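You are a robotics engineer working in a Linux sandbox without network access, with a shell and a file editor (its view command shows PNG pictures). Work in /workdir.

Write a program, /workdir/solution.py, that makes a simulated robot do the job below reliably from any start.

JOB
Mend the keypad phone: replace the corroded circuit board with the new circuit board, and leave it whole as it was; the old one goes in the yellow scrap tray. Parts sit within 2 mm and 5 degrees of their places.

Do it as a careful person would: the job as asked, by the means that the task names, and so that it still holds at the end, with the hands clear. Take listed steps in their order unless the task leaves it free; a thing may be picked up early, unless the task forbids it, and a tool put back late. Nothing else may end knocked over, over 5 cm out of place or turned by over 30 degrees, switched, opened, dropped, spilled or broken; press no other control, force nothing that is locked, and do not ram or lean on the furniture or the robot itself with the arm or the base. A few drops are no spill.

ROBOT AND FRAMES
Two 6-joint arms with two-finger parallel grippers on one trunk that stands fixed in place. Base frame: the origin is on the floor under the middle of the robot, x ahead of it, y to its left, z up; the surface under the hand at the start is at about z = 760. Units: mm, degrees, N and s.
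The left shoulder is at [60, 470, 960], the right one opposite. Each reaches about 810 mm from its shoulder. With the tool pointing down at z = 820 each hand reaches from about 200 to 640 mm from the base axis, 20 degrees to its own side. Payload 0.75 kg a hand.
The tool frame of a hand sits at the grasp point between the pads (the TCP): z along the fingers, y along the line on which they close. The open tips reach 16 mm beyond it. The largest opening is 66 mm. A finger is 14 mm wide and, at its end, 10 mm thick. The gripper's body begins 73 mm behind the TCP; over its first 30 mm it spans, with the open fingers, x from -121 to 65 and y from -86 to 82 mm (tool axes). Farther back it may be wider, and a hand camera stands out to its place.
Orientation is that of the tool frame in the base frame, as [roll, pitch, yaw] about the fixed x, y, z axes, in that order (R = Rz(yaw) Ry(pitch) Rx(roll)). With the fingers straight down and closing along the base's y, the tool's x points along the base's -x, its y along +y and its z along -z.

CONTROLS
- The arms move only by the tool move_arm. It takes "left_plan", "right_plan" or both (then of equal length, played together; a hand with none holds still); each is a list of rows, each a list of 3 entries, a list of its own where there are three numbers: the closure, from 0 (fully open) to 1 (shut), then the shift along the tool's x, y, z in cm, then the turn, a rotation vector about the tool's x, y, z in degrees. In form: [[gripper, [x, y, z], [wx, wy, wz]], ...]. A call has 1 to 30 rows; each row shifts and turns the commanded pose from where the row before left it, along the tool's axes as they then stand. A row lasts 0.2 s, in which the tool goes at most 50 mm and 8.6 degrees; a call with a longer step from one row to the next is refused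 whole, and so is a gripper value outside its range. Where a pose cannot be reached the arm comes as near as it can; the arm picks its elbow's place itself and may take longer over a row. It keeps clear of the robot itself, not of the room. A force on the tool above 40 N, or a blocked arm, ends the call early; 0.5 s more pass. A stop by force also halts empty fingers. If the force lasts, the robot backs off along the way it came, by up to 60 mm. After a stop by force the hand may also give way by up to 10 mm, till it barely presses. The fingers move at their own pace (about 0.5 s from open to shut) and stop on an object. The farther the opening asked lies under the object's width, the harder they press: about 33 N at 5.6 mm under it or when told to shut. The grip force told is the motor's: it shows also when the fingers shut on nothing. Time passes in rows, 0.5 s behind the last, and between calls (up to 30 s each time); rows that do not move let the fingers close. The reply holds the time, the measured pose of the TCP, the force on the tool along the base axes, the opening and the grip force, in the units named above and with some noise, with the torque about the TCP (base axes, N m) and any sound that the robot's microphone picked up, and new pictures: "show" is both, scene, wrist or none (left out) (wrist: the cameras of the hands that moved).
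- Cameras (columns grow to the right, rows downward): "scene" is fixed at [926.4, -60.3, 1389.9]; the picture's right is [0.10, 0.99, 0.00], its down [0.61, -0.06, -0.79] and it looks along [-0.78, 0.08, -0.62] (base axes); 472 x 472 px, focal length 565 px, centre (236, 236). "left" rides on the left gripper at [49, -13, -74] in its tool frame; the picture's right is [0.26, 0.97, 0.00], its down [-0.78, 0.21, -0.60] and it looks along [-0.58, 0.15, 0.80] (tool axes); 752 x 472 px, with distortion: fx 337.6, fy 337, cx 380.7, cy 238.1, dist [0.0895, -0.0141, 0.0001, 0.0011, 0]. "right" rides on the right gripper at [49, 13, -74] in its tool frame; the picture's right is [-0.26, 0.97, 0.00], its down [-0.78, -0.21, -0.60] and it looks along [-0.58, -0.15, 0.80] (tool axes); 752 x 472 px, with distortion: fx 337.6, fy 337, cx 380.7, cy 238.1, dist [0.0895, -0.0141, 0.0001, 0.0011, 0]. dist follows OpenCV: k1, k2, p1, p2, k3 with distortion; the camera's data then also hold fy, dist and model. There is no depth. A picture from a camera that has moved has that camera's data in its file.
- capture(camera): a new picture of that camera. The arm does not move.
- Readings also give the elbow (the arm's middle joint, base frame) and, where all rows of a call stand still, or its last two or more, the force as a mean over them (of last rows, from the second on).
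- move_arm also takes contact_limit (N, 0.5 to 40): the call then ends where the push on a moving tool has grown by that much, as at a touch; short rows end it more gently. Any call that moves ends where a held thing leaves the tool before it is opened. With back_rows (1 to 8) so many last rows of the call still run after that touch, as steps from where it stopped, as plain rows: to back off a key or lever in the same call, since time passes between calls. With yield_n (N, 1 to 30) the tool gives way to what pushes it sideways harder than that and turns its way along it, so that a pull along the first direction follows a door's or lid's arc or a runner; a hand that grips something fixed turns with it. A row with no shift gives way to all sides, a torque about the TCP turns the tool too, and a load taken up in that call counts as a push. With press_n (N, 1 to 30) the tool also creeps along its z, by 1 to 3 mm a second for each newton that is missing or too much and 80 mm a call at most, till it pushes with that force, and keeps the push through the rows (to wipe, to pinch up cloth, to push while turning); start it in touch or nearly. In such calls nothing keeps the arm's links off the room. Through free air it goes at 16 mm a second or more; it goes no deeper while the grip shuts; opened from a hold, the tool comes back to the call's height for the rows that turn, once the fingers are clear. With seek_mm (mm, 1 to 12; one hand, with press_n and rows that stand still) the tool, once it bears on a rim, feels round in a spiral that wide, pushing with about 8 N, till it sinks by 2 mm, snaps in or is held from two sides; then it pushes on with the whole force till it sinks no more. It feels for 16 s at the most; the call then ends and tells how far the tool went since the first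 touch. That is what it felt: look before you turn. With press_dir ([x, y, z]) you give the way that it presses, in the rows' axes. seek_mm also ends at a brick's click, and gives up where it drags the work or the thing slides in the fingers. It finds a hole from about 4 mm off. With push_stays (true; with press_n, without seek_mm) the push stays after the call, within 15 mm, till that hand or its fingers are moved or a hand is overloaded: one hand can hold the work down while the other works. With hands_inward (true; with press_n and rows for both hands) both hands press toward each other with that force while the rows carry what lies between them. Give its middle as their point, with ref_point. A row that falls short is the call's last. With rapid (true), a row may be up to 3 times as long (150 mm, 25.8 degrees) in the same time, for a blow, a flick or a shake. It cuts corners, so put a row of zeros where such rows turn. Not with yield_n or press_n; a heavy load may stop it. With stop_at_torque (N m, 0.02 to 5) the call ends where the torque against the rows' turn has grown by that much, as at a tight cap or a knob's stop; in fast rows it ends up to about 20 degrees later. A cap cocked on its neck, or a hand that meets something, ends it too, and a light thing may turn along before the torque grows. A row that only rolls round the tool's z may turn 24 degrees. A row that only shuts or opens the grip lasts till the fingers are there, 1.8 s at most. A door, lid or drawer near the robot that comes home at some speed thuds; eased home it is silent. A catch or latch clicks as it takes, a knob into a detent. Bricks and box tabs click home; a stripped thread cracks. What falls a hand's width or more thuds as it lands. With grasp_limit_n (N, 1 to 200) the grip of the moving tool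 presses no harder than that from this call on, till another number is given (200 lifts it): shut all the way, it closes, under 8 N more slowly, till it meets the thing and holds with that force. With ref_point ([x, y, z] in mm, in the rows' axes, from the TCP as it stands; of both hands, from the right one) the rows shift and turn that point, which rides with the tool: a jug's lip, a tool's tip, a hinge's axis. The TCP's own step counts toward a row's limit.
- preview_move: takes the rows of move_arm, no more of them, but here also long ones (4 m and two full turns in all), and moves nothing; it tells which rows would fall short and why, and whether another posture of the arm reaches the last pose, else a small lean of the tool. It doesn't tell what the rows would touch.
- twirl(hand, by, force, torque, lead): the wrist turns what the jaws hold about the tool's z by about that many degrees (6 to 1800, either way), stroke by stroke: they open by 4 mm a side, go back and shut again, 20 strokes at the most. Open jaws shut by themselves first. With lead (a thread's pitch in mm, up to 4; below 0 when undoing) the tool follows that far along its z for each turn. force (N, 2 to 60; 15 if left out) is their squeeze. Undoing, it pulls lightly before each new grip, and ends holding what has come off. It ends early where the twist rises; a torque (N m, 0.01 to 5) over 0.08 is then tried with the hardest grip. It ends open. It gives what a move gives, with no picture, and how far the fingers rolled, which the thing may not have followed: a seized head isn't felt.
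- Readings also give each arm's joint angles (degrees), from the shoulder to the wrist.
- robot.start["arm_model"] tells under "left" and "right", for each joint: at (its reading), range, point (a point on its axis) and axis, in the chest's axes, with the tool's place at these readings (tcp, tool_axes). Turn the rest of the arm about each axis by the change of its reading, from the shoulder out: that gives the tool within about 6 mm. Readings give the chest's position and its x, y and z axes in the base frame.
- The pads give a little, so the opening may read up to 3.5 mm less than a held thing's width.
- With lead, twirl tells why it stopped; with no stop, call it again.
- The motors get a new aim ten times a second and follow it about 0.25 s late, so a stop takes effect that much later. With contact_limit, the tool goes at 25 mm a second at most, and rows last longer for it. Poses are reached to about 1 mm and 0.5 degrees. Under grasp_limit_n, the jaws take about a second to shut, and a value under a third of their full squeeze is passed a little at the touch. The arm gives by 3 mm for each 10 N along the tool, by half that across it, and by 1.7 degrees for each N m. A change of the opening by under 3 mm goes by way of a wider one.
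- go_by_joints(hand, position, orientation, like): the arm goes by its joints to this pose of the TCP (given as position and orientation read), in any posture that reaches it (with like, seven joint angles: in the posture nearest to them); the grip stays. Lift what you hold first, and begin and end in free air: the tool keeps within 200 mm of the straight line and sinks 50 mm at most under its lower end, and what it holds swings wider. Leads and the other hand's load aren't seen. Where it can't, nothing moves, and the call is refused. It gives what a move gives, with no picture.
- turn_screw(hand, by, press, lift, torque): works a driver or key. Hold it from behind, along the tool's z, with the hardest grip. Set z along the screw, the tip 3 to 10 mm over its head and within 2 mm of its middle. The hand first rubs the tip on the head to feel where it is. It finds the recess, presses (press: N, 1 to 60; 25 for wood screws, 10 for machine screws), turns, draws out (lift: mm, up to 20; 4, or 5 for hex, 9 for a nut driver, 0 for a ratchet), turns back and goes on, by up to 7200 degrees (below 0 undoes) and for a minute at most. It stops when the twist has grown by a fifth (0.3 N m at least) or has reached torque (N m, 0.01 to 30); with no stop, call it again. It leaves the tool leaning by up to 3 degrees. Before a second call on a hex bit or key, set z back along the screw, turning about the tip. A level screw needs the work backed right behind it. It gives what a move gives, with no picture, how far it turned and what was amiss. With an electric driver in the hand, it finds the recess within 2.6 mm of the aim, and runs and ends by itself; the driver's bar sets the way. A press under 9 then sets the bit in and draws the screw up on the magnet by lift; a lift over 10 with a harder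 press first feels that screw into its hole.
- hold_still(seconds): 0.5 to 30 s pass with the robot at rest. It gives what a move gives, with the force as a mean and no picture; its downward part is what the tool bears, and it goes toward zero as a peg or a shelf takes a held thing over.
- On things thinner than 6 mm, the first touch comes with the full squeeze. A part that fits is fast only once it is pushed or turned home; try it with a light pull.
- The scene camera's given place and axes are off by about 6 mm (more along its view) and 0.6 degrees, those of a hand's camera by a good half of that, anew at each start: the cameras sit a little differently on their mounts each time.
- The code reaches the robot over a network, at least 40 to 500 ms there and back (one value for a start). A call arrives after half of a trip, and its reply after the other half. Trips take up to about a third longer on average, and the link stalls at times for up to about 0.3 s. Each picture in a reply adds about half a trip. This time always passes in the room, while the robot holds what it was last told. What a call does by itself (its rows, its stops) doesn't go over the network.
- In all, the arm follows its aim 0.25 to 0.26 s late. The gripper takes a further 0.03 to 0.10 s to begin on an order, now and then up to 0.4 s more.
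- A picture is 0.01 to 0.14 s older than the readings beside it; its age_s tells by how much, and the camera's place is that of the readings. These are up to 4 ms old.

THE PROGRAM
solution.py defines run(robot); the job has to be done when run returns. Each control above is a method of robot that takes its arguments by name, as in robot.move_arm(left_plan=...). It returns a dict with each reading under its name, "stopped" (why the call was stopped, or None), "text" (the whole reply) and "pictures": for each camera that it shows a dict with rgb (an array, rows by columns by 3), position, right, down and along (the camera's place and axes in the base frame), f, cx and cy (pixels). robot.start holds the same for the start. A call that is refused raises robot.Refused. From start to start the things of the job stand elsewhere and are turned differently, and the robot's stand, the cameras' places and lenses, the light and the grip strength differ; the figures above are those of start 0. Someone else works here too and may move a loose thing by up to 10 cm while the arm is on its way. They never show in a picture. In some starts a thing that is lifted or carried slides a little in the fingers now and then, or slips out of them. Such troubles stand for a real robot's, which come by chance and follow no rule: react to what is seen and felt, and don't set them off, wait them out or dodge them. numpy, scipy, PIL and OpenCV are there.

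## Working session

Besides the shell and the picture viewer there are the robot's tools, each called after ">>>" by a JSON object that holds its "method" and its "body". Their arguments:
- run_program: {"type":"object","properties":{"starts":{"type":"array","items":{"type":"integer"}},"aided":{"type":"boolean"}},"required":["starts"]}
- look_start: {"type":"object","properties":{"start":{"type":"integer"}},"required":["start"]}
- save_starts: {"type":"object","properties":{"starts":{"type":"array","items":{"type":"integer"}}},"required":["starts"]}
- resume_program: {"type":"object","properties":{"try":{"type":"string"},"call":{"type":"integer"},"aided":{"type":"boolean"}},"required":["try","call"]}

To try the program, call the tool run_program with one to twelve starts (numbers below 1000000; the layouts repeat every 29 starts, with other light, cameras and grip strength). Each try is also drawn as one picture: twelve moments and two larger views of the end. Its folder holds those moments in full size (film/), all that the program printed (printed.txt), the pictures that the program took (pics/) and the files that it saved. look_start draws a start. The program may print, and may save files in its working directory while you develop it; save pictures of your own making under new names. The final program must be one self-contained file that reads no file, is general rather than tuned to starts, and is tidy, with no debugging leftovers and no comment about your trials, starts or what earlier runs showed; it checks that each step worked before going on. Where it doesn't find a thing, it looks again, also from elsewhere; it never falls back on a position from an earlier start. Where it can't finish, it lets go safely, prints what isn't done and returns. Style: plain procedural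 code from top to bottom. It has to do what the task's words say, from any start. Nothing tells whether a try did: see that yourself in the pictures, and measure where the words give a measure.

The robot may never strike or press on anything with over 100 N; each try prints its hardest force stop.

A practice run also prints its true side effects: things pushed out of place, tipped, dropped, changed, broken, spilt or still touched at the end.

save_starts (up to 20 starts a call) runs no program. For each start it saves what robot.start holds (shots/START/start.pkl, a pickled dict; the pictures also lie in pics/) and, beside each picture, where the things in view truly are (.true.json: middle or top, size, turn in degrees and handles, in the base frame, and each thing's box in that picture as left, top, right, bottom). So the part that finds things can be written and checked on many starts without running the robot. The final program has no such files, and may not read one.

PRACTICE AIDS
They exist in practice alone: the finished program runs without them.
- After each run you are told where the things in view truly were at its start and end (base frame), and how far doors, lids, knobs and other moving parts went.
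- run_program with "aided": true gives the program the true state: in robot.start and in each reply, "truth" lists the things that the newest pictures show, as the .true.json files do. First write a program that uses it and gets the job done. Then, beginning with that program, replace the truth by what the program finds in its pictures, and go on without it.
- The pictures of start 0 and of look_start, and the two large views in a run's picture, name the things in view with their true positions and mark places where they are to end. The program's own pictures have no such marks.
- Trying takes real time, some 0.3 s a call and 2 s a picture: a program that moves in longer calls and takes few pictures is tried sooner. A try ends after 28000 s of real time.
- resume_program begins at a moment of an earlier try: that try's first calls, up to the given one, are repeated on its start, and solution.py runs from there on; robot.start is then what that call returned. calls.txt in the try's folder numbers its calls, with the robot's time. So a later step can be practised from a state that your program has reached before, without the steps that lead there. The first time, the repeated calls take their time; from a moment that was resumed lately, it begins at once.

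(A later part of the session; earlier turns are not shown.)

```bash
cd /workdir; cat dev/p0_head.py dev/p1_arm.py
```

```text
"""Mend the keypad phone: swap its corroded circuit board for the new one.

The cover, the battery and the frame are lifted off and laid on bare table, the old board goes into the scrap tray,
and the new board, the frame, the battery and the cover are seated in turn. Things are found by fitting models of them
to the edges in a picture. The arms' readings are too rough for this work, so each grasp and each seating is steered by
the hand camera and looked at again afterwards; a catch counts as shut once its snap has been heard.
"""
from itertools import product

import cv2
import numpy as np
from numpy.linalg import inv, norm
from scipy.ndimage import gaussian_filter1d, maximum_filter, maximum_filter1d
from scipy.spatial import ConvexHull

TABLE = 760.0   # height of the table top
TIP = 17.9      # from the TCP to the fingertips
OPEN = 66.0     # largest opening
FINGER = 10.0   # thickness of a finger


class Trouble(Exception):
    """A step did not work."""


# ---------------------------------------------------------------- poses (4 x 4, mm and degrees)

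def pose(x=0.0, y=0.0, z=0.0, rx=0.0, ry=0.0, rz=0.0):
    m = np.eye(4)
    m[:3, :3] = cv2.Rodrigues(np.radians([rx, ry, rz]))[0]
    m[:3, 3] = x, y, z
    return m


def unpose(m):
    """A pose as its position and rotation vector."""
    r = m[:3, :3]
    axis = np.array([r[2, 1] - r[1, 2], r[0, 2] - r[2, 0], r[1, 0] - r[0, 1]]) / 2
    cos = (np.trace(r) - 1) / 2
    if cos < -0.9:
        return np.r_[m[:3, 3], np.degrees(cv2.Rodrigues(np.ascontiguousarray(r))[0].ravel())]
    return np.r_[m[:3, 3], axis * np.degrees(np.arctan2(norm(axis), cos)) / max(norm(axis), 1e-12)]


def apply(m, points):
    return np.asarray(points, float) @ m[:3, :3].T + m[:3, 3]


def heading(m):
    return np.degrees(np.arctan2(m[1, 0], m[0, 0]))


def slope(m):
    return np.degrees(np.arccos(np.clip(m[2, 2], -1, 1)))


def wrap(angle):
    return (angle + 180) % 360 - 180


def shifted(m, x=0.0, y=0.0, z=0.0):
    return pose(x, y, z) @ m


def level(m, z):
    """The pose set upright at a height."""
    return pose(m[0, 3], m[1, 3], z, rz=heading(m))


def apart(a, b):
    """The level distance between two poses."""
    return norm(a[:2, 3] - b[:2, 3])


def between(a, b, share):
    return a @ pose(*(unpose(inv(a) @ b) * share))


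DOWN = pose(ry=180)


# ---------------------------------------------------------------- arms

JOINTS = [0, 1, 3, 4, 5, 6]                                # the joints that move, of the seven that are read
WRIST = 165                                                # the largest roll of the wrist that is planned
SAG = np.array([0, -0.75, 0.1, 0, -0.15, 0])               # aim less angle of each joint at rest
FRICTION = np.array([0.12, 1.2, 0.33, 0.15, 0.28, 0.15])   # how far each joint trails its aim
FINE_LEAD = np.array([0.1, 0.7, 0.3, 0.0, 0.1, 0.5])       # the share of that which is made up for in a short move

# The hand cameras' nominal poses in the tool frame.
MOUNT = {'left': pose(48.55, -12.86, -73.33, -31.16, -24.01, 72.44),
         'right': pose(48.55, 12.86, -73.33, -25.66, -33.36, 100.8)}


def make_arm(robot, hand, sounds):
    """An arm's model and state: joint readings q, their aims and their offset from the truth, and what it holds."""
    start, model = robot.start, robot.start['arm_model'][hand]
    chest = pose(*start['chest position'])
    chest[:3, :3] = np.array(start['chest axes']).T
    tcp = pose(*model['tcp'])
    tcp[:3, :3] = model['tool_axes']
    u, _, vt = np.linalg.svd(tcp[:3, :3].T)
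    tcp[:3, :3] = u @ vt
    axes = np.array(model['axis'])[JOINTS] @ chest[:3, :3].T
    q = np.array(start[hand + '_joint angles'])[JOINTS]
    return dict(robot=robot, hand=hand, side=1 if hand == 'left' else -1, reading=start,
                axes=axes / norm(axes, axis=1)[:, None], points=apply(chest, np.array(model['point'])[JOINTS]),
                at=np.array(model['at'])[JOINTS], range=np.array(model['range'])[JOINTS], tool=chest @ tcp,
                q=q, aim=q.copy(), offset=np.zeros(6), grip=0.0, mount=MOUNT[hand], holds=None, held=None,
                sounds=sounds, has_bearings=False)


def forward(arm, q):
    """The tool's pose at these joint angles, and its change per degree of each joint."""
    m, axes, points = np.eye(4), [], []
    for axis, point, angle in zip(arm['axes'], arm['points'], q - arm['at']):
        axes.append(m[:3, :3] @ axis)
        points.append(apply(m, point))
        turn = pose(0, 0, 0, *(axis * angle))
        turn[:3, 3] = point - turn[:3, :3] @ point
        m = m @ turn
    m = m @ arm['tool']
    return m, np.c_[np.radians(np.cross(axes, m[:3, 3] - np.array(points))), axes].T


def inverse(arm, goal, q=None, least_bend=12.0):
    """Joint angles for a pose, or None if it is out of reach."""
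    q = np.array([50.0, 30, 80, 0, 70, 0]) if q is None else q.copy()
    for _ in range(60):
        m, jac = forward(arm, q)
        error = np.r_[goal[:3, 3] - m[:3, 3], m[:3, :3] @ unpose(inv(m) @ goal)[3:]]
        if norm(error) < 0.005:
            q[5] = wrap(q[5])
            in_range = (q > arm['range'][:, 0] + 3).all() and (q < arm['range'][:, 1] - 3).all()
            return q if in_range and q[2] > least_bend else None
        step = np.linalg.solve(jac.T @ jac + 1e-4 * np.eye(6), jac.T @ error)
        q += step * min(1, 15 / np.abs(step[:5]).max())
        q[2] = max(q[2], 3)
    return None


def tool(arm):
    """Best estimate of where the tool truly is."""
    return forward(arm, arm['q'] + arm['offset'])[0]


def opening(arm):
    return arm['reading'][arm['hand'] + '_opening']


def force(arm):
    reading, hand = arm['reading'], arm['hand']
    return np.array(reading.get(hand + '_mean force', reading[hand + '_ft_force']))


def take_reading(arm, reading):
    arm['reading'] = reading
    arm['sounds'].append(reading.get('heard', ''))
    arm['q'] = np.array(reading[arm['hand'] + '_joint angles'])[JOINTS]
    return reading


def send(arm, aims, show=False, **options):
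    """Send joint aims as rows of tool steps."""
    robot, rows, last = arm['robot'], [], forward(arm, arm['aim'])[0]
    for aim in aims:
        goal = forward(arm, aim)[0]
        step = unpose(inv(last) @ goal)
        count = int(max(norm(step[:3]) / 48, norm(step[3:]) / 8.3)) + 1
        for k in range(count):
            step = unpose(inv(last) @ goal) / (count - k)
            rows.append([arm['grip'], (step[:3] / 10).tolist(), step[3:].tolist()])
            last = last @ pose(*step)
    arm['aim'] = aims[-1].copy()
    for k in range(0, len(rows), 30):
        picture = 'wrist' if show and k + 30 >= len(rows) else 'none'
        chunk = {arm['hand'] + '_plan': rows[k:k + 30]}
        try:
            reading = take_reading(arm, robot.move_arm(show=picture, **chunk, **options))
        except robot.Refused as refusal:
            arm['aim'] = arm['q'] + SAG
            raise Trouble('a move of the %s hand was refused: %s' % (arm['hand'], refusal))
        if reading['stopped']:
            arm['aim'] = arm['q'] + SAG
            break
    return reading


def dead_band(arm, q):
    """Half the play that friction gives each joint; the shoulder's grows with the reach."""
    lever = norm(forward(arm, q)[0][:2, 3] - arm['points'][0, :2])
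    return FRICTION * [1, 0.25 + lever / 690, 1, 1, 1, 1]


def move(arm, *goals, pace=30.0, show=False, free=True, **options):
    """Go through the goals in straight lines, leading each joint by its dead band; then centre the aims."""
    last, path = tool(arm), [arm['q'] + arm['offset']]
    for goal in goals:
        begin, end = path[-1], inverse(arm, goal)
        if end is None:
            raise Trouble('the %s hand cannot reach %s' % (arm['hand'], goal[:3, 3].round()))
        turn = max(norm(unpose(inv(last) @ goal)[3:]), abs(end[5] - begin[5] - end[0] + begin[0]))
        count = int(max(norm(goal[:3, 3] - last[:3, 3]) / pace, turn / min(7.0, pace / 3))) + 1
        leans = [pose(rz=-heading(m)) @ m for m in (last, goal)]
        for share in np.arange(1, count + 1) / count:
            q = begin + share * (end - begin)
            via = pose(rz=heading(forward(arm, q)[0])) @ between(*leans, share)
            via[:3, 3] = last[:3, 3] + share * (goal[:3, 3] - last[:3, 3])
            straight = inverse(arm, via, q)
            path.append(q if straight is None else straight)
        last = goal
    path = np.array(path) - arm['offset']
    sweep = np.ptp(path, axis=0) * norm(forward(arm, path[-1])[1], axis=0)
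    lead = FINE_LEAD + (1 - FINE_LEAD) * ((sweep - 1.5) / 2.5).clip(0, 1)
    way, aims = np.zeros(6), []
    for k in range(1, len(path)):
        ahead = path[min(k + 2, len(path) - 1)] - path[k - 1]
        way = np.where(np.abs(ahead) > 0.06, np.sign(ahead), way)
        aims.append(path[k] + SAG + lead * way * dead_band(arm, path[k]))
    reading = send(arm, aims + aims[-1:] * 2 + [path[-1] + SAG], show, **options)
    if reading['stopped'] and 'contact_limit' not in options:
        raise Trouble('the %s hand was stopped: %s' % (arm['hand'], reading['stopped']))
    if free and not reading['stopped']:
        far = norm(tool(arm)[:3, 3] - last[:3, 3]) > 3.5
        arm['aim'] -= (path[-1] - arm['q']) * (0.7 if far else 0.3)
    return reading


def set_grip(arm, gap, show=False):
    arm['grip'] = float(np.clip(1 - gap / OPEN, 0, 1))
    return send(arm, [arm['aim']] * 3, show)


def touch_down(arm, goal, push):
    """Go straight down onto something that is expected at the goal, and on again after a stop in the air."""
    for _ in range(3):
        move(arm, shifted(goal, z=-16), pace=2.5, free=False, contact_limit=push)
        if force(arm)[2] > 2.5 or tool(arm)[2, 3] < goal[2, 3] - 1:
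            return


def wrist(goal):
    return apply(goal, [0, 0, -200])


def reach(arm, goal):
    """Distance from the shoulder to the wrist."""
    return norm(wrist(goal) - arm['points'][1])


def leeway(arm, goal):
    """How far the gripper stays ahead of the robot's own stand; turned sideways, it needs more room."""
    return apply(goal, [0, 0, -90])[0] - arm['points'][0, 0] - 145 - min(abs(heading(goal @ DOWN)), 34)


def can_work(arm, goal):
    if not 250 < reach(arm, goal) < 590 or reach(arm, shifted(goal, z=45)) > 592:
        return False
    q = inverse(arm, goal, least_bend=28)
    return q is not None and abs(q[5]) < WRIST and leeway(arm, forward(arm, q - arm['offset'])[0]) > 0


def pulled_in(arm, goal):
    """The pose, moved level toward the shoulder as far as the arm needs it."""
    inward = (arm['points'][1, :2] - goal[:2, 3]) / norm(arm['points'][1, :2] - goal[:2, 3])
    for _ in range(150):
        if reach(arm, goal) < 592:
            break
        goal = shifted(goal, *(4 * inward))
    return goal


def travel(arm, goal, height, show=False):
    """Go up to a height over the table, across, and down to the goal."""
    over = [pulled_in(arm, shifted(m, z=TABLE + height - m[2, 3])) for m in (tool(arm), goal) if m[2, 3] < TABLE + height - 3]
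    move(arm, *over, goal, show=show)
```

```bash
cd /workdir; cat dev/p5_do.py
```

```text
# ---------------------------------------------------------------- planning

CLEARANCE = 25.0   # of a carried part over the phone
HOVER = 2.8        # of a part over its seat when it is let go
STACK = ['new board', 'frame', 'battery', 'cover']


def grasp_pose(name, x, turn=0):
    """The tool in the part's frame: at x along it, turned about the upright."""
    return pose(x, 0, THINGS[name]['tips'] + TIP, rz=turn) @ DOWN


def final_pose(world, arm, name, x, turn, target):
    """Where the part ends if this arm with this grasp can bring it to the target, else None."""
    goals = []
    if target == 'seat' and turn == 0 and x + THINGS[name]['seat'][0, 3] < -10:
        goals = [seat_of(world, name)]
    elif target == 'tray':
        goals = [world['places']['tray'] @ pose(z=4, rz=angle) for angle in (0, 180)]
        goals.sort(key=lambda goal: abs(wrap(heading(goal) + turn)))
    return next((goal for goal in goals if can_work(arm, goal @ grasp_pose(name, x, turn))), None)


def inside(world, name, other, margin=0):
    """Whether the middle of a thing lies within the outline of another."""
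    if other not in world['places']:
        return False
    middle = (inv(world['places'][other]) @ place_of(world, name))[:2, 3]
    return (np.abs(middle) < np.array(THINGS[other]['size'][:2]) / 2 + margin).all()


def blocked(world, name, goal):
    """How far over a loose part's foot the fingertips would stay because the fingers meet another thing."""
    if name in world['seated']:
        return 0.0
    half = THINGS[name]['gap'] / 2
    tips = np.array([[x, side * (half + y), 500 + TIP] for x in (-6, 3, 11) for y in (-1, 3, 7, FINGER + 1) for side in (-1, 1)])
    eye, bodies = goal @ pose(z=-500), []
    for other, thing in THINGS.items():
        if other != name and place_of(world, other) is not None:
            bodies.append((thing.get('walls', thing['solids']), inv(eye) @ place_of(world, other)))
    return max(0.0, 500 + TIP + THINGS[name]['tips'] - cast(bodies, tips / (500 + TIP))[0].min())


def plan(world, name, target, failed):
    """The best arm and grasp for a part, or None; its end pose is None if the part must lie on the table first."""
    options, place, grips = [], place_of(world, name), THINGS[name]['grips']
    for arm, x, turn in product(world['arms'].values(), grips, (0, 180)):
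        grasp = grasp_pose(name, x, turn)
        if can_work(arm, place @ grasp):
            end, short = final_pose(world, arm, name, x, turn, target), blocked(world, name, place @ grasp)
            wanted = grips[0] if target == 'seat' and end is not None else 0
            cost = (4 * (end is None) + 0.03 * abs(x - wanted) + turn / 180 + 0.02 * max(reach(arm, place @ grasp) - 500, 0)
                    + 0.6 * (arm is not world['busy']) + 3 * failed.count((x, turn)) + 2.5 * max(short - 1.5, 0))
            options.append(dict(cost=cost, arm=arm, x=x, turn=turn, end=end, grasp=grasp, short=short))
    return min(options, key=lambda option: option['cost'], default=None)


def cells(points):
    """Columns and rows of points in the ground map."""
    return ((points[:, 1::-1] - [GRID_Y[0], GRID_X[0]]) / 2.5).round().astype(np.int32)


def obstacles(world, but, brink=True):
    """The cells of the ground map that are not bare, but for one part; what is off the table's brink may be left out."""
    taken = ((world['ground'] == TAKEN) & (brink | np.logical_or.accumulate(world['ground'] == FREE))).astype(np.uint8)
    if but in world['places']:
        cv2.fillConvexPoly(taken, cells(corners(but, world['places'][but], 8)), 0)
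    for other, place in world['places'].items():
        if other != but:
            cv2.fillConvexPoly(taken, cells(corners(other, place, (16, 22) if other == 'holder' else 0)), 1)
    return taken


def covered(grid, outline):
    """For each cell, the share of an outline laid round it that lies on marked cells."""
    kernel = cv2.fillConvexPoly(np.zeros((81, 81), np.float32), (outline[:, 1::-1] / 2.5 + 40).round().astype(np.int32), 1)
    return cv2.filter2D(grid.astype(np.float32), -1, kernel / kernel.sum())


def best_spot(world, arm, name, grasp, target):
    """A place on the table for a part from which it can go on to the target, and the share of it not yet seen."""
    holder, arms = world['places']['holder'], world['arms'].values()
    taken, standing_up, unseen = obstacles(world, name), obstacles(world, name, brink=False), world['ground'] == UNSEEN
    x, y = np.meshgrid(GRID_X, GRID_Y, indexing='ij')

    def span(hand, goal):
        way = wrist(goal) - hand['points'][1]
        return np.hypot(x + way[0], y + way[1])

    grip = THINGS[name]['grips'][0]
    onward = [hand for hand in arms if final_pose(world, hand, name, grip, 0, 'tray' if target == 'tray' else 'seat') is not None]
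    shared = np.maximum(*[span(hand, DOWN) for hand in arms]) < 670
    base = 0.25 * np.abs(np.hypot(x - holder[0, 3], y - holder[1, 3]) - 200) + 150 * shared * (target == 'aside')
    choices = []
    for margin, yaw in product((16, 9, 5, 2, 0), wrap(heading(holder) + np.arange(0, 360, 15))):
        outline, wide = corners(name, pose(rz=yaw), margin + 4), THINGS[name]['gap'] / 2 + FINGER + margin
        jaws = rect(min(grasp[0, 3], grip) - 14 - margin, max(grasp[0, 3], grip) + 14 + margin, -wide, wide)
        doubt = covered(unseen, outline)
        clear = covered(taken, outline) + covered(standing_up, jaws @ pose(rz=yaw)[:2, :2].T) < 2e-4
        for hand in onward or [arm]:
            goals = (arm, pose(rz=yaw) @ grasp), (hand, pose(rz=yaw) @ grasp_pose(name, grip))
            near, far = np.sort([span(*goal) for goal in goals], 0)
            ahead = x + min(leeway(*goal) for goal in goals)
            usable = clear & (near > 280) & (far < 582) & (ahead > 6) & (x > holder[0, 3] - 135) & (x < 600)
            cost = base + 40 * doubt + 0.7 * (far - 460).clip(0) + 0.5 * (360 - near).clip(0) + 1.5 * (40 - ahead).clip(0)
            cost = np.where(usable, cost + 0.15 * abs(yaw) + 5 * (16 - margin) + 20 * (hand is not arm), np.inf)
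            cell = np.unravel_index(cost.argmin(), cost.shape)
            if usable[cell]:
                choices.append((cost[cell], pose(x[cell], y[cell], TABLE, rz=yaw), hand, doubt[cell]))
    for _, place, hand, doubt in sorted(choices, key=lambda choice: choice[0]):
        if can_work(arm, place @ grasp) and can_work(hand, place @ grasp_pose(name, grip)):
            return place, doubt
    if (world['ground'] == UNSEEN).all():
        raise Trouble('there is no room on the table for the %s' % name)
    world['ground'][:] = UNSEEN
    return best_spot(world, arm, name, grasp, target)


def free_spot(world, arm, name, grasp, target):
    """A place on the table that has just been seen to be bare."""
    seen_from = None
    for _ in range(8):
        place, doubt = best_spot(world, arm, name, grasp, target)
        if seen_from is not None and doubt < 0.03 and apart(place, seen_from) < 90:
            return place
        seen_from = place
        survey(world, arm, place[:2, 3])
    raise Trouble('no bare place is seen for the %s' % name)


def slide_way(world, arm, name):
    """The level shift that brings a part past nothing to a roomy place within the arm's reach."""
    place, room = world['places'][name], 2.5 * cv2.distanceTransform(1 - obstacles(world, name), cv2.DIST_L2, 3)
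    ends = corners(name, place)
    outline = np.vstack([edge(a, b, 8)[:, :3] for a, b in zip(ends, np.roll(ends, 1, 0))])
    options = []
    for angle in np.radians(np.arange(0, 360, 15)):
        clearances = []
        for length in range(0, 160, 5):
            shift = length * np.array([np.cos(angle), np.sin(angle), 0])
            columns, rows = cells(outline + shift).clip(0, np.array(room.shape[::-1]) - 1).T
            clearances.append(room[rows, columns].clip(0, 8).mean())
            if clearances[-1] < max(clearances) - 0.3:
                break
            goal = shifted(place, *shift) @ grasp_pose(name, 0)
            span, cramped = reach(arm, goal), max(25 - room[rows, columns].min(), 25 - leeway(arm, goal), 0)
            cost = 0.3 * length + 4 * cramped + 2 * max(span - 550, 300 - span, 0)
            options += [(cost, shift)] * int(length >= 25 and span < 585)
    if not options:
        raise Trouble('the %s is hemmed in' % name)
    return min(options, key=lambda option: option[0])[1]


# ---------------------------------------------------------------- handling

def look_at(world, arm, name, turn, height):
    """Look closely at a part, with the hand turned as for taking it."""
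    use(world, arm)
    arm['grip'] = 1 - THINGS[name]['gap'] / OPEN
    place = place_of(world, name)
    goal = pulled_in(arm, level(place, place[2, 3]) @ pose(rz=turn) @ pose(-THINGS[name]['size'][0] / 4 - 6, 0, height) @ DOWN)
    travel(arm, goal, 95 if apart(goal, tool(arm)) > 70 else 0, show=True)
    change = observe(world, arm, name, afresh=True)
    note(world, arm, 'look', place_of(world, name), extra='%s moved %.0f slope %.1f' % (name, change, slope(place_of(world, name))))  #DBG
    return change


def inspect(world, name):
    """Measure where a part lies; near the holder, measure both in one picture."""
    place = world['places'][name]
    arm = arm_for(world, place[:2, 3])
    look_at(world, arm, name, 180 * (abs(wrap(heading(place) - heading(tool(arm) @ DOWN))) > 90), 55)
    if apart(world['places'][name], world['places']['holder']) < 45:
        seen = inv(tool(arm)) @ world['places'][name]
        sight_holder(world, arm)
        fits = [fit_near(world, name, hand_view(arm), guess, False) for guess in (tool(arm) @ seen, seat_of(world, name))]
        world['places'][name] = max(fits, key=lambda found: found['score'])['place']
        note(world, arm, 'check', seat_of(world, name), world['places'][name], extra='%s %.1f %s' % (name, *seat_error(world, name, world['places'][name])))  #DBG


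def unseat(world, name):
    if name in world['seated']:
        world['places'][name] = seat_of(world, name)
        world['seated'].remove(name)


def touch_pose(world, arm, name):
    """The tool with its fingertips on the middle of a part; close to the robot it leans the other way."""
    point, offset = apply(world['places'][name], [0, 0, THINGS[name]['size'][2]]), pose(8, 0, TIP)
    for goal in [facing(arm, point, offset, 37)] + [pose(*point, ry=lean) @ offset @ DOWN for lean in (0, 12, 24)]:
        if can_work(arm, goal):
            return goal
    raise Trouble('the %s is out of reach' % name)


def slide(world, name):
    """Draw a part along the table under the fingertips, to where it can be gripped."""
    point = world['places'][name][:2, 3]
    arm = min(world['arms'].values(), key=lambda hand: norm(point - hand['points'][1, :2]))
    survey(world, arm, point)
    observe(world, arm, name, afresh=True)
    travel(arm, shifted(touch_pose(world, arm, name), z=35), 95, show=True)
    observe(world, arm, name, afresh=True)
    shift, top = slide_way(world, arm, name), touch_pose(world, arm, name)
    note(world, arm, 'touch', extra='%s shift %s' % (unpose(world['places'][name]), shift))  #DBG
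    arm['grip'] = 0.7
    move(arm, shifted(top, z=12), pace=8)
    touch_down(arm, top, 4)
    note(world, arm, 'touch', top @ inv(DOWN))  #DBG
    start = shifted(top, z=min(tool(arm)[2, 3] - top[2, 3], 0) - 6)
    move(arm, start, shifted(start, *shift), pace=4, free=False)
    note(world, arm, 'slid', shifted(top, *shift) @ inv(DOWN))  #DBG
    move(arm, shifted(tool(arm), z=25), pace=8)
    world['places'][name] = shifted(world['places'][name], *shift)


def take(world, name, way):
    """Bring the fingers down round a part by eye, less deep if it leans; grip it and lift it."""
    thing, arm, roll = THINGS[name], way['arm'], place_of(world, name)[2, 1]
    room, shift = (thing['gap'] - thing['size'][1]) / 2, 0.0
    tips = thing['tips'] if inside(world, name, 'holder') else min(thing['tips'], 0.3)
    if abs(roll) > 0.1:
        room, shift, tips = 3, np.sign(roll) * (room - 3), np.clip(11 * abs(roll) - 1.5, tips, thing['tips'] + 2.7)
    grasp, clear = shifted(way['grasp'], 0, shift, tips - thing['tips']), thing['size'][2] - tips + 3
    arm['grip'], height, patience, bumps = 1 - thing['gap'] / OPEN, clear + 15, 0.0, 0
    for _ in range(16):
        move(arm, place_of(world, name) @ pose(z=height) @ grasp, pace=20 if height > clear else 6, show=True)
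        if observe(world, arm, name) > 12:
            raise Trouble('the %s has moved' % name)
        along, aside, deep, *turns = unpose(inv(place_of(world, name) @ grasp) @ tool(arm))
        note(world, arm, 'take%.0f' % height, place_of(world, name) @ grasp @ inv(DOWN))  #DBG
        lined_up = abs(along) < 3 and norm(turns) < 2.5
        bears, overlap = force(arm)[2] > 6, thing['size'][2] - (inv(place_of(world, name)) @ tool(arm))[2, 3] + TIP
        if height == 0 and bears and lined_up and abs(aside) < 1.8 and overlap > 1.2:
            break
        if force(arm)[2] > 8 and deep < -2.5 - height:
            height, bumps = clear + 15, bumps + 1
            if bumps > 1:
                raise Trouble('something is in the way of the fingers beside the %s' % name)
        elif height > clear:
            height = clear if room < 4 or abs(aside) > 2.5 else 0
        elif height > 0:
            height = 0 if lined_up and abs(aside) < room - 2 + patience else clear
        elif lined_up and abs(aside) < 1.8 and -1.5 - patience < deep < 2.2:
            break
        elif abs(aside) > room - 0.8 and deep < -1.5:
            height = clear
        patience += 0.15
    else:
        raise Trouble('the fingers do not get round the %s' % name)
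    set_grip(arm, 0)
    unseat(world, name)
    note(world, arm, 'grip')  #DBG
    if not spans(arm, name):
        set_grip(arm, thing['gap'])
        raise Trouble('the fingers missed the %s' % name)
    arm['holds'], arm['held'] = name, inv(tool(arm)) @ world['places'].pop(name)
    move(arm, shifted(tool(arm), z=16), pace=3, show=True)
    watch_held(world, arm)
    note(world, arm, 'lift', extra=unpose(inv(grasp @ arm['held'])))  #DBG


def over_phone(world):
    """The height over the table at which a carried part clears the phone."""
    return phone(world['seated'])['size'][2] + CLEARANCE


def end_first(arm, start, end):
    """The heading in which to carry a part: end first if the wrist allows, so that its long sides stay free if it falls."""
    way = end[:2, 3] - start[:2, 3]
    along, options = np.degrees(np.arctan2(way[1], way[0])), []
    for yaw, extra in (along, 0), (along + 180, 0), (heading(start), 300 * (norm(way) > 80) - 20), (heading(end), 300):
        places = pose(*start[:3, 3], rz=yaw), pose(*end[:3, 3], rz=yaw), end
        joints = [inverse(arm, pulled_in(arm, place @ inv(arm['held']))) for place in places]
        if all(q is not None for q in joints) and max(abs(joints[0][5]), abs(joints[1][5])) < WRIST:
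            options.append((extra + abs(joints[0][5] - arm['q'][5]) + abs(joints[2][5] - joints[1][5]), yaw))
    return min(options, default=(0, heading(end)))[1]


def carry(world, arm, place):
    """Carry the held part in short legs, and see after each how it hangs in the fingers."""
    here, z, legs = tool(arm) @ arm['held'], TABLE + over_phone(world), [[]]
    if apart(here, place) > 12:
        start, end = level(here, z), level(place, z)
        yaw, count = end_first(arm, start, end), int(apart(start, end) / 110) + 2
        legs = [[pose(*point, rz=yaw)] for point in np.linspace(start[:3, 3], end[:3, 3], count)]
        legs[0].insert(0, shifted(here, z=z - here[2, 3]))
        legs[-1].append(end)
    legs[-1].append(place)
    for leg in legs:
        move(arm, *[pulled_in(arm, stop @ inv(arm['held'])) for stop in leg], pace=24, show=True)
        watch_held(world, arm)
        note(world, arm, 'carry', leg[-1], tool(arm) @ arm['held'], extra=unpose(inv(arm['held']) @ inv(DOWN)))  #DBG


def release(world, arm):
    name = arm['holds']
    world['places'][name] = tool(arm) @ arm['held']
    arm['holds'] = None
    set_grip(arm, THINGS[name]['gap'])
    move(arm, pulled_in(arm, shifted(tool(arm), z=24)), pace=8)


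def lower(world, arm, place):
    """Lower the held part until it bears, and let go."""
    for _ in range(3):
        move(arm, shifted(place, z=-12) @ inv(arm['held']), pace=2.5, free=False, contact_limit=4)
        note(world, arm, 'lower', place, tool(arm) @ arm['held'])  #DBG
        if not is_holding(arm) or (tool(arm) @ arm['held'])[2, 3] < place[2, 3] + 4:
            break
    release(world, arm)


def lay_down(world, arm, place):
    carry(world, arm, shifted(place, z=16))
    lower(world, arm, place)


def lay_in_tray(world, arm, x, turn):
    """Bring the held part over the tray by eye, and lay it in."""
    change = np.inf
    for height in (44, 28, 28, 28, 28):
        place = final_pose(world, arm, arm['holds'], x, turn, 'tray')
        if place is None:
            raise Trouble('the tray is out of reach')
        if change < 3:
            return lower(world, arm, place)
        carry(world, arm, place @ pose(z=height))
        change = watch(world, arm, 'tray', afresh=height > 28) + (height - 28)
        note(world, arm, 'tray', world['places']['tray'], tool(arm) @ arm['held'])  #DBG
    raise Trouble('the hand does not get over the tray')


def seat_error(world, name, place):
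    """How far a part's corners are beside their places in the phone, and how far above."""
    miss = corners(name, inv(seat_of(world, name)) @ place) - corners(name, np.eye(4))
    return np.abs(miss[:, :2]).max(), miss[:, 2]


def lay_in_seat(world, arm):
    """Steer the held part by eye until it hangs just over its seat, and let it sink in."""
    name, height = arm['holds'], 8.0
    carry(world, arm, level(seat_of(world, name), TABLE + over_phone(world)))
    sight_holder(world, arm)
    for attempt in range(30):
        move(arm, shifted(seat_of(world, name), z=height) @ inv(arm['held']), pace=6, show=True)
        watch_held(world, arm)
        sight_holder(world, arm)
        aside, above = seat_error(world, name, tool(arm) @ arm['held'])
        note(world, arm, 'seat%.0f' % height, seat_of(world, name), tool(arm) @ arm['held'])  #DBG
        hover = max(HOVER, TIP - inv(arm['held'])[2, 3] + 0.7)
        if aside < 0.6 + 0.03 * attempt and above.max() < hover + 2:
            return release(world, arm)
        if aside < 2.5:
            height = hover
    raise Trouble('the %s does not come over its seat' % name)


def loose_catches(world, names):
    """How many of these parts' catches are open, by the snaps and pops that were heard."""
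    shut = 0
    for sound in world['sounds']:
        shut = max(shut + sound.count('snap') - sound.count('pop'), 0)
    return max(sum('presses' in THINGS[name] for name in names) - shut, 0)


def press_home(world, name):
    """Press a part with the fingertips, at its middle and then at its ends, until it snaps in."""
    arm = world['busy']
    arm['grip'] = 0.6
    for x, height in THINGS[name]['presses'] * 2:
        top = pulled_in(arm, seat_of(world, name) @ pose(x, 0, height + TIP) @ DOWN)
        move(arm, shifted(top, z=12), pace=12)
        touch_down(arm, top, 7)
        note(world, arm, 'press', top @ inv(DOWN))  #DBG
        move(arm, shifted(tool(arm), z=14), pace=4)
        if not loose_catches(world, world['seated'] + [name]):
            return


def recover(world):
    """After trouble, lay down what a hand still holds and lift the hand clear."""
    arm = world['busy']
    if arm is None:
        return
    try:
        if is_holding(arm):
            lay_down(world, arm, best_spot(world, arm, arm['holds'], inv(arm['held']), 'aside')[0])
    except Trouble as trouble:
        print(trouble)
    try:
        if is_holding(arm):
            lower(world, arm, level(tool(arm) @ arm['held'], TABLE))
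        elif arm['holds']:
            world['lost'][arm['holds']], arm['holds'] = tool(arm) @ arm['held'], None
            set_grip(arm, min(opening(arm) + 8, OPEN))
        move(arm, pulled_in(arm, shifted(tool(arm), z=max(TABLE + 95 - tool(arm)[2, 3], 5))), pace=15)
    except Trouble as trouble:
        print(trouble)


def lies_at(world, name, target):
    """Whether a part, as last seen, lies where it should."""
    place = world['places'].get(name)
    if place is None:
        return False
    if target == 'seat':
        aside, above = seat_error(world, name, place)
        play, rise = (2.2, 3.5) if 'presses' in THINGS[name] else (1.4, 1.3)
        return aside < play and above.max() < rise
    if target == 'tray':
        return (np.abs(corners(name, inv(world['places']['tray']) @ place)) < [73, 41, 18]).all()
    clear = np.abs(inv(world['places']['holder']) @ place)[:2, 3] @ [0.7, 1] > 75 and not inside(world, name, 'tray', 20)
    return clear and corners(name, place)[:, 2].max() < TABLE + 20


def bring(world, name, target, failed):
    """Take a part and bring it to the target, or to the table if one grasp cannot do that."""
    for _ in range(6):
        way = plan(world, name, target, failed)
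        if way is not None:
            arm, turn = way['arm'], way['turn']
            say('PLAN', name, target, arm['hand'], way['x'], turn, 'direct' if way['end'] is not None else 'table', '%.1f short %.1f' % (way['cost'], way['short']))  #DBG
            place = free_spot(world, arm, name, way['grasp'], target) if way['end'] is None else None
            change = look_at(world, arm, name, turn, 85)
            way = plan(world, name, target, failed)
        on_table = name not in world['seated'] and not inside(world, name, 'tray') and not inside(world, name, 'holder')
        if on_table and (way is None or way['short'] > THINGS[name]['size'][2] - 1.5 and slope(place_of(world, name)) < 5
                         or len(failed) > 2):
            slide(world, name)
            failed.clear()
        elif way is None:
            raise Trouble('the %s is out of reach' % name)
        elif change < 30 and way['arm'] is arm and way['turn'] == turn and (way['end'] is not None or place is not None):
            break
    else:
        raise Trouble('no grasp suits the %s' % name)
    if way['end'] is None and not can_work(arm, place @ way['grasp']):
        place = best_spot(world, arm, name, way['grasp'], target)[0]
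    failed.append((way['x'], turn))
    take(world, name, way)
    failed.clear()
    if way['end'] is None:
        say('spot', place[:2, 3], heading(place))  #DBG
        lay_down(world, arm, place)
    elif target == 'tray':
        lay_in_tray(world, arm, way['x'], turn)
    else:
        lay_in_seat(world, arm)
    return way['end'] is not None


def is_home(world, name):
    """Whether a part lies in its seat with all catches shut; it is pressed in first if only its own are open."""
    parts = world['seated'] + [name]
    if lies_at(world, name, 'seat') and loose_catches(world, parts) and not loose_catches(world, world['seated']):
        press_home(world, name)
        inspect(world, name)
    return lies_at(world, name, 'seat') and not loose_catches(world, parts)


def transfer(world, name, target):
    """Get a part into its seat, into the tray or aside; False if it will not go into its seat or one below has come loose."""
    failed, misses, amiss = [], 0, False
    for _ in range(14):
        try:
            find_all(world, ['holder'] + ['tray'] * (target == 'tray'))
            if place_of(world, name) is None:
                find(world, name)
                inspect(world, name)
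            if amiss or not lies_at(world, name, target):
                misses += bring(world, name, target, failed)
            inspect(world, name)
            amiss = not (is_home(world, name) if target == 'seat' else lies_at(world, name, target))
            if not amiss or target == 'seat' and (misses >= 3 or loose_catches(world, world['seated'])):
                return not amiss
        except Trouble as trouble:
            print(trouble)
            recover(world)
            amiss = False
    raise Trouble('the %s could not be moved to its place' % name)


# ---------------------------------------------------------------- the job

def take_stock(world):
    """Find all that the job needs before anything is touched."""
    for _ in range(3):
        try:
            find_all(world, ['holder', 'tray', 'new board'])
            point = world['places']['new board'][:2, 3]
            view = survey(world, arm_for(world, point), point)
            glance(world, world['busy'], 'new board')
            return look_for_rest(world, view)
        except Trouble as trouble:
            print(trouble)
    raise Trouble('not all things of the job are found')


def reassemble(world):
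    """Seat the parts in turn; where one will not go in, lay it aside and see to the one below."""
    for _ in range(10):
        name = STACK[len(world['seated'])]
        if transfer(world, name, 'seat'):
            del world['places'][name]
            world['seated'].append(name)
            if world['seated'] == STACK:
                return
        else:
            transfer(world, name, 'aside')
            for below in world['seated'][-1:]:
                unseat(world, below)
    raise Trouble('the parts do not go into their seats')


def run(robot):
    """The world holds the poses of loose things (places), the parts in the phone (seated) and where things were lost."""
    sounds = []
    arms = {hand: make_arm(robot, hand, sounds) for hand in ('left', 'right')}
    world = dict(robot=robot, arms=arms, sounds=sounds, busy=None, places={}, lost={}, missed=[],
                 seated=['old board', 'frame', 'battery', 'cover'], ground=np.full((len(GRID_X), len(GRID_Y)), UNSEEN))
    to_do = ['open the phone', 'put the old board in the tray', 'fit the new board and close the phone']
    try:
        for arm in arms.values():
            rest_arm(arm)
            calibrate(arm)
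        take_stock(world)
        for name in ('cover', 'battery', 'frame'):
            transfer(world, name, 'aside')
        to_do.pop(0)
        transfer(world, 'old board', 'tray')
        to_do.pop(0)
        reassemble(world)
        to_do[:] = ['keep the old board in the tray']
        transfer(world, 'old board', 'tray')
        to_do.pop(0)
    except Trouble as trouble:
        print(trouble)
        recover(world)
    except Exception:  #DBG
        import traceback; print(traceback.format_exc()[-600:])  #DBG
    for arm in arms.values():
        try:
            rest_arm(arm)
        except Trouble as trouble:
            print(trouble)
    print('Not done: ' + '; '.join(to_do) if to_do else 'The phone is mended and the old board is in the tray.')
    dump()  #DBG
```

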